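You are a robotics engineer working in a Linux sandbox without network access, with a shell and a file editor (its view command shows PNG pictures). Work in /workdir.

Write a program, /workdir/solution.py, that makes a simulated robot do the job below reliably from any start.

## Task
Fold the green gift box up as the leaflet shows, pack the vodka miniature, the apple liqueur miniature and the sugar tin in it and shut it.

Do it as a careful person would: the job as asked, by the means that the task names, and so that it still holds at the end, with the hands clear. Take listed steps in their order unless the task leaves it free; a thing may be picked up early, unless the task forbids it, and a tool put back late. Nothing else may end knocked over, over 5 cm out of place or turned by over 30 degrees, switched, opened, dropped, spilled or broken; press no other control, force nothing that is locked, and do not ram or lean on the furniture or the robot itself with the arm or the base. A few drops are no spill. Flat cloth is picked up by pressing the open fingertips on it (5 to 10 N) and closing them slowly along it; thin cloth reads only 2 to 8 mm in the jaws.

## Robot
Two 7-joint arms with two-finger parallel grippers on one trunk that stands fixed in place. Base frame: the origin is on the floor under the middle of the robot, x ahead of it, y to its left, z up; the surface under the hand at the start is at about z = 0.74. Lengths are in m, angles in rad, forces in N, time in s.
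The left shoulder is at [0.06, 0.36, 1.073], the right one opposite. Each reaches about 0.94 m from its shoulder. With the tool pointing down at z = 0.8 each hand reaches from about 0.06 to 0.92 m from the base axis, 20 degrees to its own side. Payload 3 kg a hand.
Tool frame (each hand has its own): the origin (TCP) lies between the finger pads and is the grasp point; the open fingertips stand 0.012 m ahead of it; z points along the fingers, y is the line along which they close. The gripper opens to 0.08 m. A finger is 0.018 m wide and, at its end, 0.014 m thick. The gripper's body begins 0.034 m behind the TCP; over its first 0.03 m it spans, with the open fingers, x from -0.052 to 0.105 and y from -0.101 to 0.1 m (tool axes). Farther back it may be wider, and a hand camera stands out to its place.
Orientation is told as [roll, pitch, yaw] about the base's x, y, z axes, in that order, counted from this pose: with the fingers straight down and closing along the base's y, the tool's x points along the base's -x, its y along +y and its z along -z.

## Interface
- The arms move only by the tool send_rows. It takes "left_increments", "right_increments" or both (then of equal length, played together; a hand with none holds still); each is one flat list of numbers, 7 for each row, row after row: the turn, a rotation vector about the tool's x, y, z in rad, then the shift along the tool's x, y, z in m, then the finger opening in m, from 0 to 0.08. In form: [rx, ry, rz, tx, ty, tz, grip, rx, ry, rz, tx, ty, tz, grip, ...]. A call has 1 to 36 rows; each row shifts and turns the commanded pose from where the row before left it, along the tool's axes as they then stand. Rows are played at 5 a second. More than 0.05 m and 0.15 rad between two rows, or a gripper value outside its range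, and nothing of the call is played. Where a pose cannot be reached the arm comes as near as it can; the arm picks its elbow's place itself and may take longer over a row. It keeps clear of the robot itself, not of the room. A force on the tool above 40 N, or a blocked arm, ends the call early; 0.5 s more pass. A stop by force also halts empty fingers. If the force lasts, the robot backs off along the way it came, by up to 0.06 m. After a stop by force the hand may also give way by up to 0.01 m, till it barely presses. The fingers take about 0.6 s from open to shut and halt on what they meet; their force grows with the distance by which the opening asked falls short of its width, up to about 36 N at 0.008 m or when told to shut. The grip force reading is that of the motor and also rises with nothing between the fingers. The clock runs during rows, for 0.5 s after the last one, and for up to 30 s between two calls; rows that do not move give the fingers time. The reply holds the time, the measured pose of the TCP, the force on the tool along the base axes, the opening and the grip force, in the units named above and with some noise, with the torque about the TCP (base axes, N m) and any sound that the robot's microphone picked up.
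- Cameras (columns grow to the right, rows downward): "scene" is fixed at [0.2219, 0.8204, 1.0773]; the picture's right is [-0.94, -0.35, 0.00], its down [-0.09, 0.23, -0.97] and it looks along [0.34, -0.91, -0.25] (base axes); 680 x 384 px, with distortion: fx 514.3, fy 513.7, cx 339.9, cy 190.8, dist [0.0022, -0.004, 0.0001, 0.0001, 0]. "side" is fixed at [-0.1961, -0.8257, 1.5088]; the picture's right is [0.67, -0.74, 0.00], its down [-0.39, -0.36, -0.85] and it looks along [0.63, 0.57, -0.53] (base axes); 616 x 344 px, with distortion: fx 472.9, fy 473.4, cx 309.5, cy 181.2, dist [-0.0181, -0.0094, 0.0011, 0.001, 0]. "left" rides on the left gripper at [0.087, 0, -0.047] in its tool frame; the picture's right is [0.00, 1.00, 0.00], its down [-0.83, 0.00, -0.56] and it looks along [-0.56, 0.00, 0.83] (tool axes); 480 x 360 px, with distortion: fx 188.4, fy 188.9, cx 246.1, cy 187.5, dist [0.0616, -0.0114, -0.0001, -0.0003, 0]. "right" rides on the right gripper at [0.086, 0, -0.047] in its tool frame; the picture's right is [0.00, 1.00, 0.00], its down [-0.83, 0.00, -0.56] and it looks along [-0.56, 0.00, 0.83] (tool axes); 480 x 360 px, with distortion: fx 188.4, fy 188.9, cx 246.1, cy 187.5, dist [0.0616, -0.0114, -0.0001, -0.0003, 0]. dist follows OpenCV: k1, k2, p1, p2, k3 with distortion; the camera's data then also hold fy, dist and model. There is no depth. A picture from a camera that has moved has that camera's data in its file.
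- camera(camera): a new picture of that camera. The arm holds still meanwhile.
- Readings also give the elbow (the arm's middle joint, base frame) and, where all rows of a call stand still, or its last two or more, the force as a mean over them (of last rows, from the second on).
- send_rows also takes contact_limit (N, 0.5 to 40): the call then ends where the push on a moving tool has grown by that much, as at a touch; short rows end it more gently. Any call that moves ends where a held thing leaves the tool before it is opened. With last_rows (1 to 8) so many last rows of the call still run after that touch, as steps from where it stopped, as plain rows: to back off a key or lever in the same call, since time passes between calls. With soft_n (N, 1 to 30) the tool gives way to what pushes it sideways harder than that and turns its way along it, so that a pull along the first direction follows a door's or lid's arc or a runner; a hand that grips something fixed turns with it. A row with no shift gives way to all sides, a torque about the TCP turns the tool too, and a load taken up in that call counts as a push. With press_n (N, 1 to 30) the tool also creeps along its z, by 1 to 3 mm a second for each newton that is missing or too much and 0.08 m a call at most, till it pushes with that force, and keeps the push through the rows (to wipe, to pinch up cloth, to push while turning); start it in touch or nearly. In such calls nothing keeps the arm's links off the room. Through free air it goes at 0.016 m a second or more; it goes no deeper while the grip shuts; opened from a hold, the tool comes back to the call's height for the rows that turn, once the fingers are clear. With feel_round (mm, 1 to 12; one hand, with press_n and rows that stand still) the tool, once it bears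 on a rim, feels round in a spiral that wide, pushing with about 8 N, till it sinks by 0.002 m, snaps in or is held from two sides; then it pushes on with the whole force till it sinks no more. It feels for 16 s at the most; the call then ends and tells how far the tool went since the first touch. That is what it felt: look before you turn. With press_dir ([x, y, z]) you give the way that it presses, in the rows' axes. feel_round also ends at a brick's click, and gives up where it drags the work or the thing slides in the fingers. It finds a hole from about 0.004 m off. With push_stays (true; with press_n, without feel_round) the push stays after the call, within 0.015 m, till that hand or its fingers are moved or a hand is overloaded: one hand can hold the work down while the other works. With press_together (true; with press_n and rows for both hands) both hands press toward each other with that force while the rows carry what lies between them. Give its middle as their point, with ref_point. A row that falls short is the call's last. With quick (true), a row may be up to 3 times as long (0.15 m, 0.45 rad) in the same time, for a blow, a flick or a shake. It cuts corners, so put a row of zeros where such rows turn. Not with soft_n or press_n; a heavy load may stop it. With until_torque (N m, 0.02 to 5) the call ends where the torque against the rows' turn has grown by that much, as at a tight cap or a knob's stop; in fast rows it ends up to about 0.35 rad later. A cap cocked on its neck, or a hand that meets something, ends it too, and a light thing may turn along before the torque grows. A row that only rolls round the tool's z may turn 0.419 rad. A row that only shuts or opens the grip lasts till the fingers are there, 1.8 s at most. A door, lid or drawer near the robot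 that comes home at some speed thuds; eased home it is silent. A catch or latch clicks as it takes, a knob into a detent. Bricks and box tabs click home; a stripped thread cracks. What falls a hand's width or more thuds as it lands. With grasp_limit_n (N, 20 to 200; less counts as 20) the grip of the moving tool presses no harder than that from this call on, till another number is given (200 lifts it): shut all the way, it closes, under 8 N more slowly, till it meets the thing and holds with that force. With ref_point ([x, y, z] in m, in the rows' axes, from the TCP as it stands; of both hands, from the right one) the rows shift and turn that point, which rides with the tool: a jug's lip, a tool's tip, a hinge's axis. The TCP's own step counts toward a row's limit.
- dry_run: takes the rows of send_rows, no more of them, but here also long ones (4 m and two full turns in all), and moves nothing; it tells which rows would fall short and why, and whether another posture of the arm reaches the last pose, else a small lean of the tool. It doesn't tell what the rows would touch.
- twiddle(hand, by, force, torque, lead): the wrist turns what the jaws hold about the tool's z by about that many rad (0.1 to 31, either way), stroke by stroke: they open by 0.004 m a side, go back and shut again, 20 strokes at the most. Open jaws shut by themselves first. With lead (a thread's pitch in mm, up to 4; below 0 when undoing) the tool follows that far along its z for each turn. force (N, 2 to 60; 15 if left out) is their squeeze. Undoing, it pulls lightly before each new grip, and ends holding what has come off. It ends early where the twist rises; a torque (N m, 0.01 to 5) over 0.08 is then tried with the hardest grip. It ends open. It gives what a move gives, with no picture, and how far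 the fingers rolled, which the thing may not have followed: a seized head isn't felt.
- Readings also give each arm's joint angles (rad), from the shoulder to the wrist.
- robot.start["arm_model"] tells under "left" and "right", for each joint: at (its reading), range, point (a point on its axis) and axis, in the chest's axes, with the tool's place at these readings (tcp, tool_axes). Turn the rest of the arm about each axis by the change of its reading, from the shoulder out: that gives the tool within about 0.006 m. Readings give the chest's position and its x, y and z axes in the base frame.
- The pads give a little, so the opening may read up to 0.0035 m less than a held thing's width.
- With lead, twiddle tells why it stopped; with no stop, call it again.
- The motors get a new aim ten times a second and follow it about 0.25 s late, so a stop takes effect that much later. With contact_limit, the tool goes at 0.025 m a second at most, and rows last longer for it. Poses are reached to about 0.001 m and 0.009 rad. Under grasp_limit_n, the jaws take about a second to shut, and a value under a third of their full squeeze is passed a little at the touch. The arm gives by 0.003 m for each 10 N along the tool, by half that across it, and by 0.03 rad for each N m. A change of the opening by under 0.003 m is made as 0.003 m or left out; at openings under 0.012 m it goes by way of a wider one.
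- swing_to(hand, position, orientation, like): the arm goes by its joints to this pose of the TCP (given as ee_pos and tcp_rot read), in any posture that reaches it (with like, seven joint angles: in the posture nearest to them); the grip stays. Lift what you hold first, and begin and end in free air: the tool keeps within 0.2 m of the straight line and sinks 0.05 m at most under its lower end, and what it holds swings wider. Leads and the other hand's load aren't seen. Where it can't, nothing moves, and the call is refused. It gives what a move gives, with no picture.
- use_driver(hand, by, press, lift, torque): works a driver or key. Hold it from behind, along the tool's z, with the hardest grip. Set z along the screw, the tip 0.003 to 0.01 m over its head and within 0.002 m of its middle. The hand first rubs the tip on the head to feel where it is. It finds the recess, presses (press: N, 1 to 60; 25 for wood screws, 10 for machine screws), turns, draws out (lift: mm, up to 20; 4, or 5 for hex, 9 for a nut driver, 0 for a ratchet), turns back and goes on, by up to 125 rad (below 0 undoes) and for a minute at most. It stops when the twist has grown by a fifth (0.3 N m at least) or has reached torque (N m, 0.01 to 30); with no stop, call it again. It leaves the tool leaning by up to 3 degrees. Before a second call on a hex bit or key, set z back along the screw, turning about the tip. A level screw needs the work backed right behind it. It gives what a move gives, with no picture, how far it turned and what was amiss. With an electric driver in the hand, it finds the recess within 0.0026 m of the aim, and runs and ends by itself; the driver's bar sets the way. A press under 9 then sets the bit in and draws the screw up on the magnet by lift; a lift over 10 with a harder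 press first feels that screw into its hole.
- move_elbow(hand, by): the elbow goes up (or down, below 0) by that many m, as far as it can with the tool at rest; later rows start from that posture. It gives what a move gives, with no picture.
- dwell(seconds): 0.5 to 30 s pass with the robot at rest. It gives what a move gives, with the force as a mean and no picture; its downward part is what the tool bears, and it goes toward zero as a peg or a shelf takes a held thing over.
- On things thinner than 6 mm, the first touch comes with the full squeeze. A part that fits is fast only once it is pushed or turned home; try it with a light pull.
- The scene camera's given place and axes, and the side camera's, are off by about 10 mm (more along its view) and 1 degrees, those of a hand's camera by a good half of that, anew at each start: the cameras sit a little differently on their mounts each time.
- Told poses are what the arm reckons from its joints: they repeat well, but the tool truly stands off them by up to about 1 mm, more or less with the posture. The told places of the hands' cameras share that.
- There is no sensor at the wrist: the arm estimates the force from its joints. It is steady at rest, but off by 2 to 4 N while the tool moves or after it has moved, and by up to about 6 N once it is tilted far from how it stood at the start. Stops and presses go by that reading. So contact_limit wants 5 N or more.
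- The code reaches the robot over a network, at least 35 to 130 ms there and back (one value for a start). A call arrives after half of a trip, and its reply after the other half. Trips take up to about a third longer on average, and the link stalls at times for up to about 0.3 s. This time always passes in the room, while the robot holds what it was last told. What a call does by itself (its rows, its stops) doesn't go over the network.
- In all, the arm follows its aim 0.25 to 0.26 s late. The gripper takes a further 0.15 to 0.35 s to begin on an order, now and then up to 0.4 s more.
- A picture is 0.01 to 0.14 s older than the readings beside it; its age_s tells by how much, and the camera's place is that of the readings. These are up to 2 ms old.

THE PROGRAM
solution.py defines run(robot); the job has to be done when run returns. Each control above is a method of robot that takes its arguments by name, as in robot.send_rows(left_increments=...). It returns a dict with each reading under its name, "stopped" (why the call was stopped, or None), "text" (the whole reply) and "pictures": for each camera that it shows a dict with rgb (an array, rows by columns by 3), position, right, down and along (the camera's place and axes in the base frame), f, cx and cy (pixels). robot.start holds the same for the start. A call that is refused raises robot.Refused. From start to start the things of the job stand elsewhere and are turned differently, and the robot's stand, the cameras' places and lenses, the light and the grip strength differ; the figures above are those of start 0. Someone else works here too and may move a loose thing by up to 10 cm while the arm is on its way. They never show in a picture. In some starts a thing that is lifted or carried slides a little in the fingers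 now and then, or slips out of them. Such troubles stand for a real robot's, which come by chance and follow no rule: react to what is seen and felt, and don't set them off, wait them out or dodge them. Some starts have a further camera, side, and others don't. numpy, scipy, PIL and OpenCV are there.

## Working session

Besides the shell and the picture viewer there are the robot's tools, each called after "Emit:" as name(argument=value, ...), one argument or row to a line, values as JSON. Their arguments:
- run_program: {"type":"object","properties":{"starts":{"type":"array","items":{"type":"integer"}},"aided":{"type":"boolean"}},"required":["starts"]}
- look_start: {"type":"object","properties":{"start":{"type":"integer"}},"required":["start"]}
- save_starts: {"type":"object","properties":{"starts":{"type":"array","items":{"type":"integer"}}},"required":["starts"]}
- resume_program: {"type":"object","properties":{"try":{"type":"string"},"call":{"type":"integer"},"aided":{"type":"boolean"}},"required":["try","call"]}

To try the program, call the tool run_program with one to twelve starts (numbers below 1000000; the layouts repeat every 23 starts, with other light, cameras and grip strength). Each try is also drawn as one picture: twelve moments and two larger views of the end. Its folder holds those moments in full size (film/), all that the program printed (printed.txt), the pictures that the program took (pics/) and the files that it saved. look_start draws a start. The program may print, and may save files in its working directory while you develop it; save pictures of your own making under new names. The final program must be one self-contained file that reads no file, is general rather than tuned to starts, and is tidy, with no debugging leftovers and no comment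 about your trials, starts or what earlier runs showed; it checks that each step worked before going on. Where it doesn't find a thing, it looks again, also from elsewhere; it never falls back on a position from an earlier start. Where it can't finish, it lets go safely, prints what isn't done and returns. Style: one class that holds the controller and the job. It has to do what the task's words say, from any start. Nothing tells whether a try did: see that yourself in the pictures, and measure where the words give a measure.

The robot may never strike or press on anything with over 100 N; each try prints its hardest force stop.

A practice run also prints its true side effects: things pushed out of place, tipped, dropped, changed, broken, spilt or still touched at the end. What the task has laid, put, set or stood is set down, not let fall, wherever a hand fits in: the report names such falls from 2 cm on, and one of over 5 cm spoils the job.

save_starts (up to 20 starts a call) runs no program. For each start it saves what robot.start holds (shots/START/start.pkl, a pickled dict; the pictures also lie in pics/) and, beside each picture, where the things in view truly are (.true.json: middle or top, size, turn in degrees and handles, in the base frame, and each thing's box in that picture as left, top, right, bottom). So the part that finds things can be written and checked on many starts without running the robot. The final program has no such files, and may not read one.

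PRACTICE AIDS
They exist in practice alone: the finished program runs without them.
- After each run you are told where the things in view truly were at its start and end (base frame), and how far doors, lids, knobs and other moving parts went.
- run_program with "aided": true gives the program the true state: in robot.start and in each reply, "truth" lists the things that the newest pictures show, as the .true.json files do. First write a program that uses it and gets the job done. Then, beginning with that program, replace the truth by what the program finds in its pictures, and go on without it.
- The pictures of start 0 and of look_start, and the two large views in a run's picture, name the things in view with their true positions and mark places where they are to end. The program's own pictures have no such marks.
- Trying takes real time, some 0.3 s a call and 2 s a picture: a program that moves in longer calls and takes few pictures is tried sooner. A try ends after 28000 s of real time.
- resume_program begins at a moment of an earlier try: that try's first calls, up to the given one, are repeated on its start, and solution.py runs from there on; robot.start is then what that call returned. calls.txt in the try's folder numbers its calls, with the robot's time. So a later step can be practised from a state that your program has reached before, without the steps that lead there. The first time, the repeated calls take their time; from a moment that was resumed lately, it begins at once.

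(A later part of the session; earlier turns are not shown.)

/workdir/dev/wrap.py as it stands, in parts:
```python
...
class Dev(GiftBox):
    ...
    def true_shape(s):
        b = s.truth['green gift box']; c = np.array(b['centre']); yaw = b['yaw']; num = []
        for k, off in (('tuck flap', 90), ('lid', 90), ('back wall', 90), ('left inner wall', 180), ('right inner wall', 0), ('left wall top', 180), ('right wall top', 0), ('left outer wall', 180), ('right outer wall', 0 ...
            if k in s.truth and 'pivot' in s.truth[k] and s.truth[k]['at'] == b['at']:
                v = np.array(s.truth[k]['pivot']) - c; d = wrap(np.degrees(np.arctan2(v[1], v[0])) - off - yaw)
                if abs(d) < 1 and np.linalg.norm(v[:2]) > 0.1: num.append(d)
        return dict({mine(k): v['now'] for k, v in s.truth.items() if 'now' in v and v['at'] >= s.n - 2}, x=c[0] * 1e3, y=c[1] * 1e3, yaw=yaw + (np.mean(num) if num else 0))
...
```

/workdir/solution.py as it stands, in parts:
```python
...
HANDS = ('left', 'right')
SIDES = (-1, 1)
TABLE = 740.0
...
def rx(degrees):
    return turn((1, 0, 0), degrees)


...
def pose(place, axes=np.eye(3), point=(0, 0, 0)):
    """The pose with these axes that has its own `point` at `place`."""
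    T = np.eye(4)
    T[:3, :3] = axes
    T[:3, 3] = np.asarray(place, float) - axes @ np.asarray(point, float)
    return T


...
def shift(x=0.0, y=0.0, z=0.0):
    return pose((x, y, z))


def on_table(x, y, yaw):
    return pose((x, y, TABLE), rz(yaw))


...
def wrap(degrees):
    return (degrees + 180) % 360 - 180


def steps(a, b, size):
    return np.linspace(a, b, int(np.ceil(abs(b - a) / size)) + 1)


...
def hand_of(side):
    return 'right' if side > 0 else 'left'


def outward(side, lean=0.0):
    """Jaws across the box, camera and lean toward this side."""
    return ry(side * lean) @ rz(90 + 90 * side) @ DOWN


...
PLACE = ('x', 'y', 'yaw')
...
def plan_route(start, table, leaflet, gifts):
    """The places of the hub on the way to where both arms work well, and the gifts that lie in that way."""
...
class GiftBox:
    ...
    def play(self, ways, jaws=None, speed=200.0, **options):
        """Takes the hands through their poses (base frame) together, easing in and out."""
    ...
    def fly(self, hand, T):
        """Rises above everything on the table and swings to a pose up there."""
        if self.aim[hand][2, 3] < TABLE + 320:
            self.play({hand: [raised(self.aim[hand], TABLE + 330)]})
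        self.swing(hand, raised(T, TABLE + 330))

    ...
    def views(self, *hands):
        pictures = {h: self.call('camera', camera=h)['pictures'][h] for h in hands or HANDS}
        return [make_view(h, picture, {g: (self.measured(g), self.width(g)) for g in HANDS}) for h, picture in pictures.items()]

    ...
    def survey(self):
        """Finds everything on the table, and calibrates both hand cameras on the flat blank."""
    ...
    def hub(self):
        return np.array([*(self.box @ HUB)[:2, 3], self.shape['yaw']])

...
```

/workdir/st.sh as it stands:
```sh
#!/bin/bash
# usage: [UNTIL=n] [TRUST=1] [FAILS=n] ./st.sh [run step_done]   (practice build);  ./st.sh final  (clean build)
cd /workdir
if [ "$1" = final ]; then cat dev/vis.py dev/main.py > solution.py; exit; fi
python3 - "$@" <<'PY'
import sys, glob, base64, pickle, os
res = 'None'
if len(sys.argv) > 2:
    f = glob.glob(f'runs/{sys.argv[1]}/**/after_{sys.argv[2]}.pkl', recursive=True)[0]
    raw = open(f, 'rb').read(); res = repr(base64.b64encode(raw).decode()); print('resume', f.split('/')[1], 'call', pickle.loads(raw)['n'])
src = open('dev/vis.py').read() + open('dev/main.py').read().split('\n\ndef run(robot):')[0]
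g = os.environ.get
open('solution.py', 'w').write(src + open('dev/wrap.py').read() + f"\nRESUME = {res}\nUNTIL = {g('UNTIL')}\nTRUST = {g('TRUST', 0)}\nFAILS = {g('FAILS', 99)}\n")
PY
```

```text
truly, at the end (base frame, m): green gift box middle [0.484, 0.004, 0.741], turned -87.0 degrees; vodka miniature middle [0.482, 0.053, 0.753], turned 93.0 degrees; green gift box inside top [0.488, 0.004, 0.743], turned -87.0 degrees; apple liqueur miniature middle [0.488, -0.043, 0.753], turned 92.0 degrees; sugar tin middle [0.483, 0.002, 0.752], turned 3.0 degrees; green gift box left wall top middle [0.48, 0.104, 0.805], turned to 90.2 degrees (shut 90.0, open 0.0); green gift box left outer wall middle [0.48, 0.107, 0.773], turned to 89.6 degrees (shut 90.0, open 0.0); green gift box left lid wing middle [0.48, 0.096, 0.779], turned to 89.7 degrees (shut 90.0, open 0.0); green gift box left front ear middle [0.445, 0.102, 0.772], turned to 89.5 degrees (shut 90.0, open 0.0); green gift box left inner wall middle [0.48, 0.1, 0.773], turned to 89.2 degrees (shut 90.0, open 0.0); green gift box left back ear middle [0.513, 0.105, 0.771], turned to 89.6 degrees (shut 90.0, open 0.0); green gift box lid middle [0.485, 0.004, 0.802], turned to 91.1 degrees (shut 90.0, open 0.0); green gift box right wall top middle [0.489, -0.096, 0.805], turned to 88.8 degrees (shut 90.0, open 0.0); green gift box tuck flap middle [0.426, 0.001, 0.772], turned to 88.5 degrees (shut 90.0, open 0.0); green gift box front wall middle [0.423, 0.001, 0.773], turned to 89.2 degrees (shut 90.0, open 0.0); green gift box back wall middle [0.545, 0.007, 0.773], turned to 91.1 degrees (shut 90.0, open 0.0)
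truly, parts that move: green gift box right back ear turns from 90 (shut) to 0 (open) degrees: 0 at the start, 0 to 147.7 on the way, 89.5 at the end; green gift box right lid wing turns from 90 (shut) to 0 (open) degrees: 0 at the start, 0 to 153 on the way, 90.4 at the end; green gift box right inner wall turns from 90 (shut) to 0 (open) degrees: 0 at the start, 0 to 113.9 on the way, 90.5 at the end; green gift box left inner wall turns from 90 (shut) to 0 (open) degrees: 0 at the start, 0 to 117.4 on the way, 89.2 at the end; green gift box right wall top turns from 90 (shut) to 0 (open) degrees: 0 at the start, 0 to 99.2 on the way, 88.8 at the end; green gift box left wall top turns from 90 (shut) to 0 (open) degrees: 0 at the start, 0 to 99.2 on the way, 90.2 at the end; green gift box right outer wall turns from 90 (shut) to 0 (open) degrees: 0 at the start, 0 to 90.4 on the way, 89.6 at the end; green gift box left outer wall turns from 90 (shut) to 0 (open) degrees: 0 at the start, 0 to 90.4 on the way, 89.6 at the end
The box is folded, packed and shut.

start 39977: the program ran to its end; ended at 1103 s after 547 calls; force stops 2, the hardest at 40 N; side effects: none; picture: runs/100_start39977/film.png
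truly, at the start (base frame, m): green gift box middle [0.383, -0.113, 0.741], turned -93.0 degrees; vodka miniature middle [0.303, -0.418, 0.75], turned 75.0 degrees; green gift box inside top [0.387, -0.114, 0.743], turned -93.0 degrees; apple liqueur miniature middle [0.514, -0.389, 0.75], turned 63.0 degrees; sugar tin middle [0.583, 0.087, 0.749], turned -23.0 degrees; green gift box left lid wing middle [0.573, -0.007, 0.741], turned to 0.0 degrees (shut 90.0, open 0.0); green gift box tuck flap middle [0.655, -0.126, 0.741], turned to -0.0 degrees (shut 90.0, open 0.0); green gift box lid middle [0.567, -0.122, 0.741], turned to -0.0 degrees (shut 90.0, open 0.0); green gift box left back ear middle [0.48, 0.01, 0.741], turned to 0.0 degrees (shut 90.0, open 0.0); gift box leaflet middle [0.817, -0.247, 0.873], turned -93.0 degrees; green gift box right inner wall middle [0.373, -0.317, 0.741], turned to 0.0 degrees (shut 90.0, open 0.0); green gift box back wall middle [0.476, -0.118, 0.741], turned to -0.0 degrees (shut 90.0, open 0.0); green gift box right wall top middle [0.375, -0.283, 0.741], turned to 0.0 degrees (shut 90.0, open 0.0); green gift box right outer wall middle [0.376, -0.248, 0.741], turned to 0.0 degrees (shut 90.0, open 0.0); green gift box right lid wing middle [0.563, -0.237, 0.741], turned to 0.0 degrees (shut 90.0, open 0.0); green gift box right front ear middle [0.285, -0.236, 0.741], turned to -0.0 degrees (shut 90.0, open 0.0)
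truly, at the end (base frame, m): green gift box middle [0.463, 0.066, 0.741], turned -85.0 degrees; vodka miniature middle [0.459, 0.116, 0.753], turned 96.0 degrees; green gift box inside top [0.466, 0.066, 0.743], turned -85.0 degrees; apple liqueur miniature middle [0.467, 0.019, 0.753], turned 95.0 degrees; sugar tin middle [0.462, 0.066, 0.752], turned -19.0 degrees; green gift box left wall top middle [0.453, 0.166, 0.804], turned to 90.9 degrees (shut 90.0, open 0.0); green gift box left outer wall middle [0.453, 0.169, 0.773], turned to 89.6 degrees (shut 90.0, open 0.0); green gift box left lid wing middle [0.454, 0.157, 0.779], turned to 90.8 degrees (shut 90.0, open 0.0); green gift box left front ear middle [0.419, 0.162, 0.772], turned to 89.5 degrees (shut 90.0, open 0.0); green gift box left inner wall middle [0.454, 0.162, 0.773], turned to 88.5 degrees (shut 90.0, open 0.0); green gift box left back ear middle [0.487, 0.169, 0.771], turned to 89.6 degrees (shut 90.0, open 0.0); green gift box lid middle [0.463, 0.066, 0.802], turned to 91.0 degrees (shut 90.0, open 0.0); green gift box right wall top middle [0.472, -0.034, 0.805], turned to 88.1 degrees (shut 90.0, open 0.0); green gift box tuck flap middle [0.404, 0.06, 0.772], turned to 88.6 degrees (shut 90.0, open 0.0); green gift box front wall middle [0.401, 0.06, 0.773], turned to 89.2 degrees (shut 90.0, open 0.0); green gift box back wall middle [0.523, 0.071, 0.773], turned to 91.2 degrees (shut 90.0, open 0.0)
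truly, parts that move: green gift box left lid wing turns from 90 (shut) to 0 (open) degrees: 0 at the start, 0 to 153.6 on the way, 90.8 at the end; green gift box tuck flap turns from 90 (shut) to 0 (open) degrees: -0 at the start, -1.4 to 110.9 on the way, 88.6 at the end; green gift box lid turns from 90 (shut) to 0 (open) degrees: -0 at the start, -4.8 to 91 on the way, 91 at the end; green gift box left back ear turns from 90 (shut) to 0 (open) degrees: 0 at the start, 0 to 147.1 on the way, 89.6 at the end; green gift box right inner wall turns from 90 (shut) to 0 (open) degrees: 0 at the start, 0 to 119.5 on the way, 91.2 at the end; green gift box back wall turns from 90 (shut) to 0 (open) degrees: -0 at the start, -0 to 92.4 on the way, 91.2 at the end; green gift box right wall top turns from 90 (shut) to 0 (open) degrees: 0 at the start, -0.1 to 99 on the way, 88.1 at the end; green gift box right outer wall turns from 90 (shut) to 0 (open) degrees: 0 at the start, 0 to 90.4 on the way, 89.6 at the end
Could not lay the blank out: the sugar tin is not between the fingers
Could not lay the blank out: stopped in row 4 (right hand): the force on the tool passed its limit at 40 N (the readings are from after the stop); the commanded pose is now the measured one
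Could not lay the blank out: stopped in row 8 (right hand): the force on the tool passed its limit at 40 N (the readings are from after the stop); the commanded pose is now the measured one
The box is folded, packed and shut.

start 104729: the program ran to its end; ended at 996 s after 487 calls; force stops 0; side effects: none; picture: runs/100_start104729/film.png
truly, at the start (base frame, m): green gift box middle [0.568, 0.02, 0.741], turned -27.0 degrees; vodka miniature middle [0.467, -0.19, 0.75], turned 92.0 degrees; green gift box inside top [0.57, 0.023, 0.743], turned -27.0 degrees; apple liqueur miniature middle [0.612, -0.195, 0.75], turned -113.0 degrees; sugar tin middle [0.572, 0.376, 0.749], turned -139.0 degrees; green gift box left back ear middle [0.497, 0.159, 0.741], turned to 0.0 degrees (shut 90.0, open 0.0); green gift box left lid wing middle [0.55, 0.237, 0.741], turned to 0.0 degrees (shut 90.0, open 0.0); green gift box left outer wall middle [0.448, 0.081, 0.741], turned to 0.0 degrees (shut 90.0, open 0.0); green gift box back wall middle [0.61, 0.102, 0.741], turned to -0.0 degrees (shut 90.0, open 0.0); green gift box left wall top middle [0.417, 0.098, 0.741], turned to 0.0 degrees (shut 90.0, open 0.0); green gift box lid middle [0.652, 0.183, 0.741], turned to -0.0 degrees (shut 90.0, open 0.0); green gift box left inner wall middle [0.386, 0.113, 0.741], turned to 0.0 degrees (shut 90.0, open 0.0); green gift box front wall middle [0.525, -0.063, 0.741], turned to 0.0 degrees (shut 90.0, open 0.0); green gift box right front ear middle [0.639, -0.12, 0.741], turned to -0.0 degrees (shut 90.0, open 0.0); green gift box tuck flap middle [0.693, 0.261, 0.741], turned to -0.0 degrees (shut 90.0, open 0.0); green gift box left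 front ear middle [0.412, -0.003, 0.741], turned to -0.0 degrees (shut 90.0, open 0.0)
truly, at the end (base frame, m): green gift box middle [0.461, 0.107, 0.741], turned -87.0 degrees; vodka miniature middle [0.457, 0.156, 0.753], turned 94.0 degrees; green gift box inside top [0.465, 0.107, 0.743], turned -87.0 degrees; apple liqueur miniature middle [0.462, 0.06, 0.753], turned -87.0 degrees; sugar tin middle [0.46, 0.104, 0.752], turned -136.0 degrees; green gift box left wall top middle [0.456, 0.207, 0.805], turned to 88.5 degrees (shut 90.0, open 0.0); green gift box left outer wall middle [0.456, 0.21, 0.773], turned to 89.6 degrees (shut 90.0, open 0.0); green gift box left lid wing middle [0.457, 0.199, 0.779], turned to 90.6 degrees (shut 90.0, open 0.0); green gift box left front ear middle [0.422, 0.205, 0.772], turned to 89.5 degrees (shut 90.0, open 0.0); green gift box left inner wall middle [0.456, 0.203, 0.774], turned to 90.8 degrees (shut 90.0, open 0.0); green gift box left back ear middle [0.489, 0.208, 0.771], turned to 89.6 degrees (shut 90.0, open 0.0); green gift box right wall top middle [0.466, 0.007, 0.805], turned to 88.6 degrees (shut 90.0, open 0.0); green gift box lid middle [0.461, 0.107, 0.802], turned to 91.1 degrees (shut 90.0, open 0.0); green gift box tuck flap middle [0.402, 0.104, 0.772], turned to 88.5 degrees (shut 90.0, open 0.0); green gift box front wall middle [0.399, 0.104, 0.773], turned to 89.3 degrees (shut 90.0, open 0.0); green gift box back wall middle [0.522, 0.11, 0.773], turned to 91.1 degrees (shut 90.0, open 0.0)
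truly, parts that move: green gift box left back ear turns from 90 (shut) to 0 (open) degrees: 0 at the start, 0 to 145.8 on the way, 89.6 at the end; green gift box left lid wing turns from 90 (shut) to 0 (open) degrees: 0 at the start, 0 to 153.2 on the way, 90.6 at the end; green gift box left outer wall turns from 90 (shut) to 0 (open) degrees: 0 at the start, 0 to 90.4 on the way, 89.6 at the end; green gift box back wall turns from 90 (shut) to 0 (open) degrees: -0 at the start, -0 to 91.8 on the way, 91.1 at the end; green gift box left wall top turns from 90 (shut) to 0 (open) degrees: 0 at the start, 0 to 99 on the way, 88.5 at the end; green gift box lid turns from 90 (shut) to 0 (open) degrees: -0 at the start, -4.7 to 91.1 on the way, 91.1 at the end; green gift box left inner wall turns from 90 (shut) to 0 (open) degrees: 0 at the start, 0 to 119.6 on the way, 90.8 at the end; green gift box front wall turns from 90 (shut) to 0 (open) degrees: 0 at the start, 0 to 148.2 on the way, 89.3 at the end
The box is folded, packed and shut.

start 250018: the program ran to its end; ended at 951 s after 461 calls; force stops 0; side effects: none; picture: runs/100_start250018/film.png
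truly, at the start (base frame, m): green gift box middle [0.449, 0.073, 0.741], turned -112.0 degrees; vodka miniature middle [0.423, -0.274, 0.75], turned -49.0 degrees; green gift box inside top [0.452, 0.071, 0.743], turned -112.0 degrees; apple liqueur miniature middle [0.623, -0.238, 0.75], turned -120.0 degrees; sugar tin middle [0.699, 0.236, 0.749], turned 122.0 degrees; green gift box right lid wing middle [0.578, -0.103, 0.741], turned to 0.0 degrees (shut 90.0, open 0.0); green gift box right back ear middle [0.487, -0.079, 0.741], turned to 0.0 degrees (shut 90.0, open 0.0); green gift box left wall top middle [0.512, 0.231, 0.741], turned to 0.0 degrees (shut 90.0, open 0.0); green gift box left outer wall middle [0.499, 0.198, 0.741], turned to 0.0 degrees (shut 90.0, open 0.0); green gift box left inner wall middle [0.524, 0.263, 0.741], turned to 0.0 degrees (shut 90.0, open 0.0); green gift box left front ear middle [0.411, 0.225, 0.741], turned to -0.0 degrees (shut 90.0, open 0.0); green gift box right inner wall middle [0.373, -0.117, 0.741], turned to 0.0 degrees (shut 90.0, open 0.0); green gift box right wall top middle [0.386, -0.085, 0.741], turned to 0.0 degrees (shut 90.0, open 0.0); green gift box lid middle [0.62, 0.005, 0.741], turned to -0.0 degrees (shut 90.0, open 0.0); green gift box right outer wall middle [0.399, -0.052, 0.741], turned to 0.0 degrees (shut 90.0, open 0.0); green gift box tuck flap middle [0.702, -0.028, 0.741], turned to -0.0 degrees (shut 90.0, open 0.0)
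truly, at the end (base frame, m): green gift box middle [0.444, 0.037, 0.741], turned -88.0 degrees; vodka miniature middle [0.442, 0.087, 0.753], turned -86.0 degrees; green gift box inside top [0.448, 0.037, 0.743], turned -88.0 degrees; apple liqueur miniature middle [0.446, -0.01, 0.753], turned -88.0 degrees; sugar tin middle [0.443, 0.036, 0.752], turned 123.0 degrees; green gift box left wall top middle [0.441, 0.137, 0.805], turned to 88.5 degrees (shut 90.0, open 0.0); green gift box left outer wall middle [0.441, 0.14, 0.773], turned to 89.6 degrees (shut 90.0, open 0.0); green gift box left lid wing middle [0.441, 0.129, 0.779], turned to 89.3 degrees (shut 90.0, open 0.0); green gift box left front ear middle [0.407, 0.136, 0.772], turned to 89.5 degrees (shut 90.0, open 0.0); green gift box left inner wall middle [0.441, 0.133, 0.774], turned to 90.9 degrees (shut 90.0, open 0.0); green gift box left back ear middle [0.474, 0.138, 0.771], turned to 89.6 degrees (shut 90.0, open 0.0); green gift box lid middle [0.444, 0.037, 0.802], turned to 91.1 degrees (shut 90.0, open 0.0); green gift box right wall top middle [0.446, -0.063, 0.805], turned to 88.7 degrees (shut 90.0, open 0.0); green gift box tuck flap middle [0.385, 0.035, 0.772], turned to 88.5 degrees (shut 90.0, open 0.0); green gift box front wall middle [0.382, 0.035, 0.773], turned to 89.2 degrees (shut 90.0, open 0.0); green gift box back wall middle [0.505, 0.039, 0.773], turned to 91.1 degrees (shut 90.0, open 0.0)
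truly, parts that move: green gift box right lid wing turns from 90 (shut) to 0 (open) degrees: 0 at the start, 0 to 154.4 on the way, 91.3 at the end; green gift box right back ear turns from 90 (shut) to 0 (open) degrees: 0 at the start, 0 to 146.5 on the way, 89.5 at the end; green gift box left wall top turns from 90 (shut) to 0 (open) degrees: 0 at the start, 0 to 99 on the way, 88.5 at the end; green gift box left outer wall turns from 90 (shut) to 0 (open) degrees: 0 at the start, 0 to 90.4 on the way, 89.6 at the end; green gift box left inner wall turns from 90 (shut) to 0 (open) degrees: 0 at the start, 0 to 114.3 on the way, 90.9 at the end; green gift box left front ear turns from 90 (shut) to 0 (open) degrees: -0 at the start, -27.8 to 145.3 on the way, 89.5 at the end; green gift box right inner wall turns from 90 (shut) to 0 (open) degrees: 0 at the start, 0 to 114.5 on the way, 90.7 at the end; green gift box right wall top turns from 90 (shut) to 0 (open) degrees: 0 at the start, 0 to 98.9 on the way, 88.7 at the end
The box is folded, packed and shut.

start 333341: the program ran to its end; ended at 968 s after 461 calls; force stops 0; side effects: none; picture: runs/100_start333341/film.png
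truly, at the start (base frame, m): green gift box middle [0.47, 0.023, 0.741], turned -105.0 degrees; vodka miniature middle [0.373, -0.278, 0.75], turned 15.0 degrees; green gift box inside top [0.474, 0.022, 0.743], turned -105.0 degrees; apple liqueur miniature middle [0.631, -0.281, 0.75], turned -87.0 degrees; sugar tin middle [0.729, 0.198, 0.749], turned 7.0 degrees; green gift box left outer wall middle [0.505, 0.154, 0.741], turned to 0.0 degrees (shut 90.0, open 0.0); green gift box left wall top middle [0.514, 0.187, 0.741], turned to 0.0 degrees (shut 90.0, open 0.0); green gift box left inner wall middle [0.523, 0.22, 0.741], turned to 0.0 degrees (shut 90.0, open 0.0); green gift box left front ear middle [0.415, 0.17, 0.741], turned to -0.0 degrees (shut 90.0, open 0.0); green gift box right lid wing middle [0.618, -0.137, 0.741], turned to 0.0 degrees (shut 90.0, open 0.0); green gift box left back ear middle [0.592, 0.122, 0.741], turned to 0.0 degrees (shut 90.0, open 0.0); green gift box right back ear middle [0.525, -0.124, 0.741], turned to 0.0 degrees (shut 90.0, open 0.0); green gift box right inner wall middle [0.416, -0.173, 0.741], turned to 0.0 degrees (shut 90.0, open 0.0); green gift box front wall middle [0.38, 0.048, 0.741], turned to 0.0 degrees (shut 90.0, open 0.0); green gift box back wall middle [0.56, -0.001, 0.741], turned to -0.0 degrees (shut 90.0, open 0.0); green gift box right wall top middle [0.425, -0.14, 0.741], turned to 0.0 degrees (shut 90.0, open 0.0)
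truly, at the end (base frame, m): green gift box middle [0.478, -0.004, 0.741], turned -84.0 degrees; vodka miniature middle [0.475, 0.046, 0.753], turned -84.0 degrees; green gift box inside top [0.481, -0.004, 0.743], turned -84.0 degrees; apple liqueur miniature middle [0.482, -0.052, 0.753], turned -85.0 degrees; sugar tin middle [0.478, -0.005, 0.752], turned 13.0 degrees; green gift box left wall top middle [0.467, 0.095, 0.805], turned to 88.7 degrees (shut 90.0, open 0.0); green gift box left outer wall middle [0.467, 0.099, 0.773], turned to 89.6 degrees (shut 90.0, open 0.0); green gift box left lid wing middle [0.468, 0.087, 0.779], turned to 90.4 degrees (shut 90.0, open 0.0); green gift box left inner wall middle [0.468, 0.092, 0.774], turned to 90.6 degrees (shut 90.0, open 0.0); green gift box left front ear middle [0.433, 0.092, 0.772], turned to 89.5 degrees (shut 90.0, open 0.0); green gift box left back ear middle [0.501, 0.099, 0.771], turned to 89.6 degrees (shut 90.0, open 0.0); green gift box lid middle [0.478, -0.004, 0.802], turned to 91.1 degrees (shut 90.0, open 0.0); green gift box right wall top middle [0.488, -0.104, 0.805], turned to 89.0 degrees (shut 90.0, open 0.0); green gift box tuck flap middle [0.419, -0.01, 0.772], turned to 88.5 degrees (shut 90.0, open 0.0); green gift box front wall middle [0.416, -0.011, 0.773], turned to 89.2 degrees (shut 90.0, open 0.0); green gift box back wall middle [0.538, 0.002, 0.773], turned to 91.2 degrees (shut 90.0, open 0.0)
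truly, parts that move: green gift box left outer wall turns from 90 (shut) to 0 (open) degrees: 0 at the start, 0 to 90.4 on the way, 89.6 at the end; green gift box left wall top turns from 90 (shut) to 0 (open) degrees: 0 at the start, 0 to 99.2 on the way, 88.7 at the end; green gift box left inner wall turns from 90 (shut) to 0 (open) degrees: 0 at the start, 0 to 114.1 on the way, 90.6 at the end; green gift box left front ear turns from 90 (shut) to 0 (open) degrees: -0 at the start, -33.3 to 145.1 on the way, 89.5 at the end; green gift box right lid wing turns from 90 (shut) to 0 (open) degrees: 0 at the start, 0 to 153.3 on the way, 90.6 at the end; green gift box left back ear turns from 90 (shut) to 0 (open) degrees: 0 at the start, 0 to 147.3 on the way, 89.6 at the end; green gift box right back ear turns from 90 (shut) to 0 (open) degrees: 0 at the start, 0 to 147.4 on the way, 89.5 at the end; green gift box right inner wall turns from 90 (shut) to 0 (open) degrees: 0 at the start, 0 to 112.3 on the way, 90.3 at the end
The box is folded, packed and shut.

start 486102: the program ran to its end; ended at 1081 s after 534 calls; force stops 0; side effects: none; picture: runs/100_start486102/film.png
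truly, at the start (base frame, m): green gift box middle [0.554, -0.059, 0.741], turned 70.0 degrees; vodka miniature middle [0.599, -0.337, 0.75], turned -93.0 degrees; green gift box inside top [0.55, -0.057, 0.743], turned 70.0 degrees; apple liqueur miniature middle [0.338, -0.18, 0.75], turned -97.0 degrees; sugar tin middle [0.75, 0.105, 0.749], turned 44.0 degrees; green gift box left inner wall middle [0.484, -0.25, 0.741], turned to 0.0 degrees (shut 90.0, open 0.0); green gift box left wall top middle [0.496, -0.218, 0.741], turned to 0.0 degrees (shut 90.0, open 0.0); green gift box left outer wall middle [0.508, -0.185, 0.741], turned to 0.0 degrees (shut 90.0, open 0.0); green gift box left front ear middle [0.597, -0.209, 0.741], turned to -0.0 degrees (shut 90.0, open 0.0); green gift box right inner wall middle [0.623, 0.133, 0.741], turned to 0.0 degrees (shut 90.0, open 0.0); green gift box right back ear middle [0.511, 0.092, 0.741], turned to 0.0 degrees (shut 90.0, open 0.0); green gift box right wall top middle [0.611, 0.101, 0.741], turned to 0.0 degrees (shut 90.0, open 0.0); green gift box right outer wall middle [0.599, 0.068, 0.741], turned to 0.0 degrees (shut 90.0, open 0.0); green gift box right lid wing middle [0.418, 0.113, 0.741], turned to 0.0 degrees (shut 90.0, open 0.0); green gift box left back ear middle [0.424, -0.147, 0.741], turned to 0.0 degrees (shut 90.0, open 0.0); green gift box right front ear middle [0.683, 0.03, 0.741], turned to -0.0 degrees (shut 90.0, open 0.0)
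truly, at the end (base frame, m): green gift box middle [0.487, 0.034, 0.741], turned -82.0 degrees; vodka miniature middle [0.482, 0.084, 0.753], turned -82.0 degrees; green gift box inside top [0.491, 0.034, 0.743], turned -82.0 degrees; apple liqueur miniature middle [0.494, -0.014, 0.753], turned -83.0 degrees; sugar tin middle [0.488, 0.033, 0.752], turned 51.0 degrees; green gift box left wall top middle [0.474, 0.133, 0.805], turned to 89.0 degrees (shut 90.0, open 0.0); green gift box left outer wall middle [0.473, 0.136, 0.773], turned to 89.6 degrees (shut 90.0, open 0.0); green gift box left lid wing middle [0.475, 0.125, 0.779], turned to 90.3 degrees (shut 90.0, open 0.0); green gift box left front ear middle [0.44, 0.128, 0.772], turned to 89.5 degrees (shut 90.0, open 0.0); green gift box left inner wall middle [0.474, 0.129, 0.774], turned to 90.3 degrees (shut 90.0, open 0.0); green gift box left back ear middle [0.507, 0.137, 0.771], turned to 89.6 degrees (shut 90.0, open 0.0); green gift box lid middle [0.488, 0.034, 0.802], turned to 91.0 degrees (shut 90.0, open 0.0); green gift box right wall top middle [0.501, -0.066, 0.805], turned to 88.6 degrees (shut 90.0, open 0.0); green gift box tuck flap middle [0.429, 0.026, 0.772], turned to 88.6 degrees (shut 90.0, open 0.0); green gift box front wall middle [0.426, 0.025, 0.773], turned to 89.2 degrees (shut 90.0, open 0.0); green gift box back wall middle [0.548, 0.042, 0.773], turned to 91.2 degrees (shut 90.0, open 0.0)
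truly, parts that move: green gift box left inner wall turns from 90 (shut) to 0 (open) degrees: 0 at the start, 0 to 114.2 on the way, 90.3 at the end; green gift box left wall top turns from 90 (shut) to 0 (open) degrees: 0 at the start, 0 to 99.1 on the way, 89 at the end; green gift box left outer wall turns from 90 (shut) to 0 (open) degrees: 0 at the start, 0 to 90.4 on the way, 89.6 at the end; green gift box left front ear turns from 90 (shut) to 0 (open) degrees: -0 at the start, -31.9 to 145.5 on the way, 89.5 at the end; green gift box right inner wall turns from 90 (shut) to 0 (open) degrees: 0 at the start, 0 to 112.9 on the way, 90.7 at the end; green gift box right back ear turns from 90 (shut) to 0 (open) degrees: 0 at the start, 0 to 147.3 on the way, 89.5 at the end; green gift box right wall top turns from 90 (shut) to 0 (open) degrees: 0 at the start, 0 to 99.2 on the way, 88.6 at the end; green gift box right outer wall turns from 90 (shut) to 0 (open) degrees: 0 at the start, 0 to 90.4 on the way, 89.6 at the end
The box is folded, packed and shut.

start 700065: the program ran to its end; ended at 947 s after 455 calls; force stops 0; side effects: none; picture: runs/100_start700065/film.png
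truly, at the start (base frame, m): green gift box middle [0.471, -0.009, 0.741], turned -106.0 degrees; vodka miniature middle [0.424, -0.32, 0.75], turned -60.0 degrees; green gift box inside top [0.475, -0.01, 0.743], turned -106.0 degrees; apple liqueur miniature middle [0.605, -0.276, 0.75], turned 131.0 degrees; sugar tin middle [0.47, 0.304, 0.749], turned -93.0 degrees; green gift box right inner wall middle [0.414, -0.204, 0.741], turned to 0.0 degrees (shut 90.0, open 0.0); green gift box left inner wall middle [0.529, 0.187, 0.741], turned to 0.0 degrees (shut 90.0, open 0.0); green gift box right wall top middle [0.423, -0.171, 0.741], turned to 0.0 degrees (shut 90.0, open 0.0); green gift box left wall top middle [0.52, 0.154, 0.741], turned to 0.0 degrees (shut 90.0, open 0.0); green gift box right outer wall middle [0.433, -0.138, 0.741], turned to 0.0 degrees (shut 90.0, open 0.0); green gift box left outer wall middle [0.51, 0.121, 0.741], turned to 0.0 degrees (shut 90.0, open 0.0); green gift box right back ear middle [0.523, -0.157, 0.741], turned to 0.0 degrees (shut 90.0, open 0.0); green gift box left back ear middle [0.596, 0.088, 0.741], turned to 0.0 degrees (shut 90.0, open 0.0); green gift box left front ear middle [0.42, 0.14, 0.741], turned to -0.0 degrees (shut 90.0, open 0.0); green gift box right front ear middle [0.347, -0.105, 0.741], turned to -0.0 degrees (shut 90.0, open 0.0); green gift box right lid wing middle [0.617, -0.172, 0.741], turned to 0.0 degrees (shut 90.0, open 0.0)
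truly, at the end (base frame, m): green gift box middle [0.476, 0.004, 0.741], turned -87.0 degrees; vodka miniature middle [0.474, 0.053, 0.753], turned -87.0 degrees; green gift box inside top [0.48, 0.004, 0.743], turned -87.0 degrees; apple liqueur miniature middle [0.481, -0.044, 0.753], turned 93.0 degrees; sugar tin middle [0.475, 0.003, 0.752], turned -89.0 degrees; green gift box left wall top middle [0.47, 0.104, 0.805], turned to 88.3 degrees (shut 90.0, open 0.0); green gift box left outer wall middle [0.47, 0.107, 0.773], turned to 89.6 degrees (shut 90.0, open 0.0); green gift box left lid wing middle [0.471, 0.096, 0.779], turned to 89.1 degrees (shut 90.0, open 0.0); green gift box left inner wall middle [0.47, 0.1, 0.774], turned to 91.0 degrees (shut 90.0, open 0.0); green gift box left front ear middle [0.436, 0.102, 0.772], turned to 89.5 degrees (shut 90.0, open 0.0); green gift box left back ear middle [0.504, 0.106, 0.771], turned to 89.6 degrees (shut 90.0, open 0.0); green gift box lid middle [0.476, 0.004, 0.802], turned to 91.1 degrees (shut 90.0, open 0.0); green gift box right wall top middle [0.481, -0.096, 0.805], turned to 88.7 degrees (shut 90.0, open 0.0); green gift box tuck flap middle [0.417, 0.001, 0.772], turned to 88.5 degrees (shut 90.0, open 0.0); green gift box front wall middle [0.414, 0.0, 0.773], turned to 89.3 degrees (shut 90.0, open 0.0); green gift box back wall middle [0.537, 0.007, 0.773], turned to 91.1 degrees (shut 90.0, open 0.0)
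truly, parts that move: green gift box right inner wall turns from 90 (shut) to 0 (open) degrees: 0 at the start, 0 to 112.9 on the way, 90.7 at the end; green gift box left inner wall turns from 90 (shut) to 0 (open) degrees: 0 at the start, 0 to 116.9 on the way, 91 at the end; green gift box right wall top turns from 90 (shut) to 0 (open) degrees: 0 at the start, 0 to 99.3 on the way, 88.7 at the end; green gift box left wall top turns from 90 (shut) to 0 (open) degrees: 0 at the start, 0 to 99.1 on the way, 88.3 at the end; green gift box right outer wall turns from 90 (shut) to 0 (open) degrees: 0 at the start, 0 to 90.4 on the way, 89.6 at the end; green gift box left outer wall turns from 90 (shut) to 0 (open) degrees: 0 at the start, 0 to 90.4 on the way, 89.6 at the end; green gift box right back ear turns from 90 (shut) to 0 (open) degrees: 0 at the start, 0 to 147.6 on the way, 89.5 at the end; green gift box left back ear turns from 90 (shut) to 0 (open) degrees: 0 at the start, 0 to 146.7 on the way, 89.6 at the end
The box is folded, packed and shut.

start 912874: the program ran to its end; ended at 996 s after 474 calls; force stops 0; side effects: none; picture: runs/100_start912874/film.png
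truly, at the start (base frame, m): green gift box middle [0.407, 0.105, 0.741], turned -87.0 degrees; vodka miniature middle [0.429, -0.182, 0.75], turned -177.0 degrees; green gift box inside top [0.411, 0.105, 0.743], turned -87.0 degrees; apple liqueur miniature middle [0.607, -0.109, 0.75], turned -50.0 degrees; sugar tin middle [0.519, 0.509, 0.749], turned 130.0 degrees; green gift box right lid wing middle [0.598, -0.001, 0.741], turned to 0.0 degrees (shut 90.0, open 0.0); green gift box right back ear middle [0.505, -0.018, 0.741], turned to 0.0 degrees (shut 90.0, open 0.0); green gift box left lid wing middle [0.586, 0.23, 0.741], turned to 0.0 degrees (shut 90.0, open 0.0); gift box leaflet middle [0.864, 0.286, 0.873], turned -75.0 degrees; green gift box left back ear middle [0.492, 0.237, 0.741], turned to 0.0 degrees (shut 90.0, open 0.0); green gift box right inner wall middle [0.418, -0.099, 0.741], turned to 0.0 degrees (shut 90.0, open 0.0); green gift box right wall top middle [0.416, -0.065, 0.741], turned to 0.0 degrees (shut 90.0, open 0.0); green gift box right outer wall middle [0.414, -0.03, 0.741], turned to 0.0 degrees (shut 90.0, open 0.0); green gift box left inner wall middle [0.397, 0.309, 0.741], turned to 0.0 degrees (shut 90.0, open 0.0); green gift box left wall top middle [0.399, 0.274, 0.741], turned to 0.0 degrees (shut 90.0, open 0.0); green gift box lid middle [0.591, 0.114, 0.741], turned to -0.0 degrees (shut 90.0, open 0.0)
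truly, at the end (base frame, m): green gift box middle [0.459, 0.139, 0.741], turned -92.0 degrees; vodka miniature middle [0.463, 0.189, 0.753], turned 89.0 degrees; green gift box inside top [0.463, 0.139, 0.743], turned -92.0 degrees; apple liqueur miniature middle [0.458, 0.091, 0.753], turned -92.0 degrees; sugar tin middle [0.459, 0.138, 0.752], turned 130.0 degrees; green gift box left wall top middle [0.462, 0.239, 0.805], turned to 88.8 degrees (shut 90.0, open 0.0); green gift box left outer wall middle [0.462, 0.243, 0.773], turned to 89.6 degrees (shut 90.0, open 0.0); green gift box left lid wing middle [0.462, 0.231, 0.779], turned to 89.5 degrees (shut 90.0, open 0.0); green gift box left front ear middle [0.428, 0.24, 0.772], turned to 89.5 degrees (shut 90.0, open 0.0); green gift box left inner wall middle [0.462, 0.235, 0.774], turned to 90.5 degrees (shut 90.0, open 0.0); green gift box left back ear middle [0.496, 0.238, 0.771], turned to 89.6 degrees (shut 90.0, open 0.0); green gift box lid middle [0.459, 0.139, 0.802], turned to 91.1 degrees (shut 90.0, open 0.0); green gift box right wall top middle [0.456, 0.039, 0.805], turned to 88.9 degrees (shut 90.0, open 0.0); green gift box tuck flap middle [0.4, 0.141, 0.772], turned to 88.5 degrees (shut 90.0, open 0.0); green gift box front wall middle [0.397, 0.141, 0.773], turned to 89.2 degrees (shut 90.0, open 0.0); green gift box back wall middle [0.52, 0.137, 0.773], turned to 91.1 degrees (shut 90.0, open 0.0)
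truly, parts that move: green gift box right lid wing turns from 90 (shut) to 0 (open) degrees: 0 at the start, 0 to 151.2 on the way, 89.3 at the end; green gift box right back ear turns from 90 (shut) to 0 (open) degrees: 0 at the start, 0 to 146.8 on the way, 89.5 at the end; green gift box left lid wing turns from 90 (shut) to 0 (open) degrees: 0 at the start, 0 to 151.4 on the way, 89.5 at the end; green gift box left back ear turns from 90 (shut) to 0 (open) degrees: 0 at the start, 0 to 147 on the way, 89.6 at the end; green gift box right inner wall turns from 90 (shut) to 0 (open) degrees: 0 at the start, 0 to 113.2 on the way, 90.4 at the end; green gift box right wall top turns from 90 (shut) to 0 (open) degrees: 0 at the start, 0 to 99.3 on the way, 88.9 at the end; green gift box right outer wall turns from 90 (shut) to 0 (open) degrees: 0 at the start, 0 to 90.4 on the way, 89.6 at the end; green gift box left inner wall turns from 90 (shut) to 0 (open) degrees: 0 at the start, 0 to 117.9 on the way, 90.5 at the end
Could not pack the sugar tin: the sugar tin is not between the fingers
The box is folded, packed and shut.
```

```bash
cd /workdir && sed -n 18,110p runs/100_start39977/calls.txt | awk '{printf "%s:%s:%s  ", $1,$2,substr($4,1,4)}'; echo; python3 - <<'E'
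import cv2,glob,numpy as np
ims=[]
for d in ('runs/098_start431','runs/100_start39977'):
    fs=[f for f in sorted(glob.glob(d+'/pics/*.png'),key=lambda f:int(f.split('/')[-1].split('_')[0])) if '/000_' not in f]
    ims.append(np.hstack([cv2.imread(f) for f in fs[:2]]))
cv2.imwrite('v/m.png',np.vstack(ims))
E
sed -n 556,606p solution.py
```

```text
18:26.7:came  19:35.4:send  20:37.5:swin  21:40.7:send  22:43.4:swin  23:43.4:came  24:43.5:came  25:47.4:swin  26:49.3:swin  27:52.1:send  28:52.1:came  29:54.8:send  30:54.8:came  31:57.3:send  32:58.8:send  33:60.4:dwel  34:61.5:send  35:64.3:send  36:67.3:send  37:68.8:swin  38:71.9:swin  39:73.5:send  40:73.5:came  41:73.6:came  42:77.9:swin  43:79.5:swin  44:82.2:send  45:82.3:came  46:85.0:send  47:85.0:came  48:87.5:send  49:89.1:send  50:90.9:send  51:93.6:send  52:93.7:came  53:95.3:send  54:97.2:send  55:98.4:send  56:100.9:send  57:101.7:send  58:101.7:came  59:104.8:send  60:106.3:swin  61:109.5:swin  62:110.6:send  63:110.7:came  64:110.7:came  65:113.5:swin  66:116.5:swin  67:120.1:send  68:121.4:send  69:122.7:send  70:123.9:send  71:126.6:send  72:129.4:send  73:132.4:send  74:133.7:send  75:135.8:send  76:138.5:send  77:141.3:send  78:144.5:send  79:145.8:send  80:150.2:send  81:152.6:send  82:152.6:came  83:152.7:came  84:156.0:send  85:157.3:send  86:160.5:send  87:163.0:send  88:163.1:came  89:163.2:came  90:165.6:send  91:167.0:send  92:169.4:send  93:171.7:send  94:171.8:came  95:171.8:came  96:174.3:send  97:175.6:send  98:178.2:send  99:180.6:send  100:180.6:came  101:180.7:came  102:183.9:send  103:185.4:swin  104:187.8:send  105:190.9:send  106:192.2:swin  107:194.6:send  108:194.7:came  109:194.7:came  110:198.6:send  
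STAND = np.array([(165, y, TABLE) for y in range(-500, 500, 20)])
TENT = np.array([(x, y, 275 - 2.75 * abs(x - 100)) for x in steps(0, 200, 8) for y in steps(-212, 212, 18)])
TENT_FOOT = TENT[(TENT[:, 0] == 0) | (np.abs(TENT[:, 1]) == 212)]
GAP_MAP = 2 * cv2.distanceTransform(1 - silhouette((400, 400), [(np.array(p[3]) - HUB[:2, 3]) / 2 + 200 for p in PANELS.values()]), cv2.DIST_L2, 5)


def gaps(places, points):
    """How near the flat blank comes to these points with its hub at each of these places."""
    c, s = polar(places[:, 2])[..., None]
    dx, dy = np.moveaxis(points[:, :2] - places[:, None, :2], -1, 0)
    row, column = np.clip(np.array([c * dy - s * dx, c * dx + s * dy]) / 2 + 200.5, 0, 399).astype(int)
    return GAP_MAP[row, column].min(1)


def along_route(route):
    return np.concatenate([np.linspace(a, b, int(np.abs((b - a) / (10, 10, 2)).max()) + 2) for a, b in zip(route, route[1:])])


def plan_route(start, table, leaflet, gifts):
    """The places of the hub on the way to where both arms work well, and the gifts that lie in that way."""
    room = np.r_[STAND, moved(leaflet, TENT_FOOT)]
    solids = {name: moved(T, GIFTS[name].form.solid) for name, T in gifts.items()}

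    def overhang(places, points):
        corners = np.array([moved(inverse(table) @ on_table(*place), points) for place in places])
        return np.maximum(-corners[..., :2].min((1, 2)), 0)

    def bother(name):
        return 4 if GIFTS[name].form is BOTTLE else 1

    goals = np.array([(x, y, yaw) for x in range(420, 580, 8) for y in range(-60, 240, 10) for yaw in (-93, -90, -87, -84)], float)
    cost = (((goals - (510, 50, -89)) / (60, 90, 8)) ** 2).sum(1) + np.linalg.norm(goals[:, :2] - start[:2], axis=1) / 200
    cost += np.maximum(20 - gaps(goals, room), 0) ** 2 / 20 + overhang(goals, at_height(both([(200, -135), (200, 0)]), 0))
    for side in SIDES:
        wrists = np.array([moved(on_table(*place), (side * 200, -140, 0)) for place in goals]) - SHOULDERS[hand_of(side)]
        cost += np.maximum(300 - np.hypot(wrists[:, 0], wrists[:, 1]), 0) / 8
    goal = goals[np.argmin(cost + sum(bother(name) * (gaps(goals, solid) < 40) for name, solid in solids.items()))]

    def in_the_way(places):
        spaces = {name: gaps(places, solid) for name, solid in solids.items()}
        return [name for name, space in spaces.items() if space[1:].min() <= np.clip(space[0] - 3, 0, 10) or space[-1] < 40]

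    def effort(route):
        places = along_route(route)
        space = gaps(places, room)
        return (sum(map(bother, in_the_way(places))) + max(min(space[0], 15) - space.min(), 0) + overhang(route[1:], DRUM * 5).max()
                + np.linalg.norm(np.diff(route[:, :2], axis=0), axis=1).sum() / 400 + len(route) / 10)

    pivots = [start[:2] + (x, y) for x in range(-120, 121, 20) for y in range(-100, 261, 20)]
    start = np.r_[start[:2], goal[2] + wrap(start[2] - goal[2])]
    route = min([np.array([start, goal])] + [np.array([start, (*p, start[2]), (*p, goal[2]), goal]) for p in pivots if p[1] < 260], key=effort)
```

View /workdir/v/m.png

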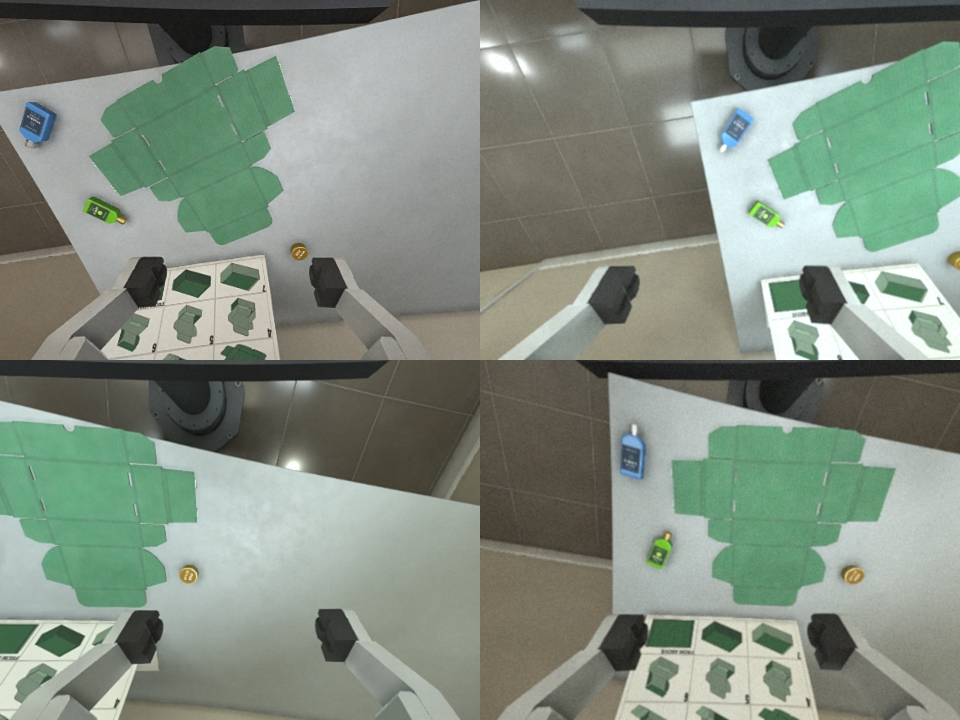

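```bash
cd /workdir && cat > dev/e21.py <<'E'

def run(robot):
    c = Dev(robot); c.survey()
    route, way = plan_route(c.hub(), c.table, c.leaflet, c.gifts); print(route, way)
    def fingers(place, z):
        return {hand_of(side): on_table(*place) @ pose((side * 100, 0, z), outward(side, 4) @ rx(4), (9, 14, 12)) for side in SIDES}
    def go(goal, depth, speed):
        start = c.hub(); stroke = np.r_[goal[:2] - start[:2], wrap(goal[2] - start[2])]
        first = np.r_[start[:2], -90 - stroke[2] / 2]
        for hand, T in fingers(first, 90).items():
            if c.aim[hand][2, 3] > TABLE + 150: c.fly(hand, T)
        c.play({h: [shift(z=60) @ T, T] for h, T in fingers(first, 8).items()}, dict.fromkeys(HANDS, 0))
        c.play({h: [T] for h, T in fingers(first, depth).items()}, speed=15)
        f0 = [np.round(c.state[h + '_ft_force']).astype(int).tolist() for h in HANDS]; why = ''
        try: c.play({h: [fingers(first + s * stroke, depth)[h] for s in steps(0.2, 1, 0.2)] for h in HANDS}, speed=speed)
        except Trouble as t: why = str(t)[:32]
        f1 = [np.round(c.state[h + '_ft_force']).astype(int).tolist() for h in HANDS]
        c.play({h: [shift(z=20) @ c.aim[h], shift(z=90) @ c.aim[h]] for h in HANDS})
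        c.views(); c.shape.update({k: c.true_shape()[k] for k in PLACE})
        print(depth, speed, stroke, c.hub() - start, f0, f1, why)
    for h, T in fingers(np.r_[route[0][:2], -90], 90).items(): c.fly(h, T)
    for depth, speed in ((-1, 80), (-1, 80), (-1, 40), (-1, 140), (0, 80), (0.7, 80), (-1.5, 80)):
        go(route[1], depth, speed); go(route[0], depth, speed)
E
./st.sh && cat dev/e21.py >> solution.py
```

```text
(no output)
```

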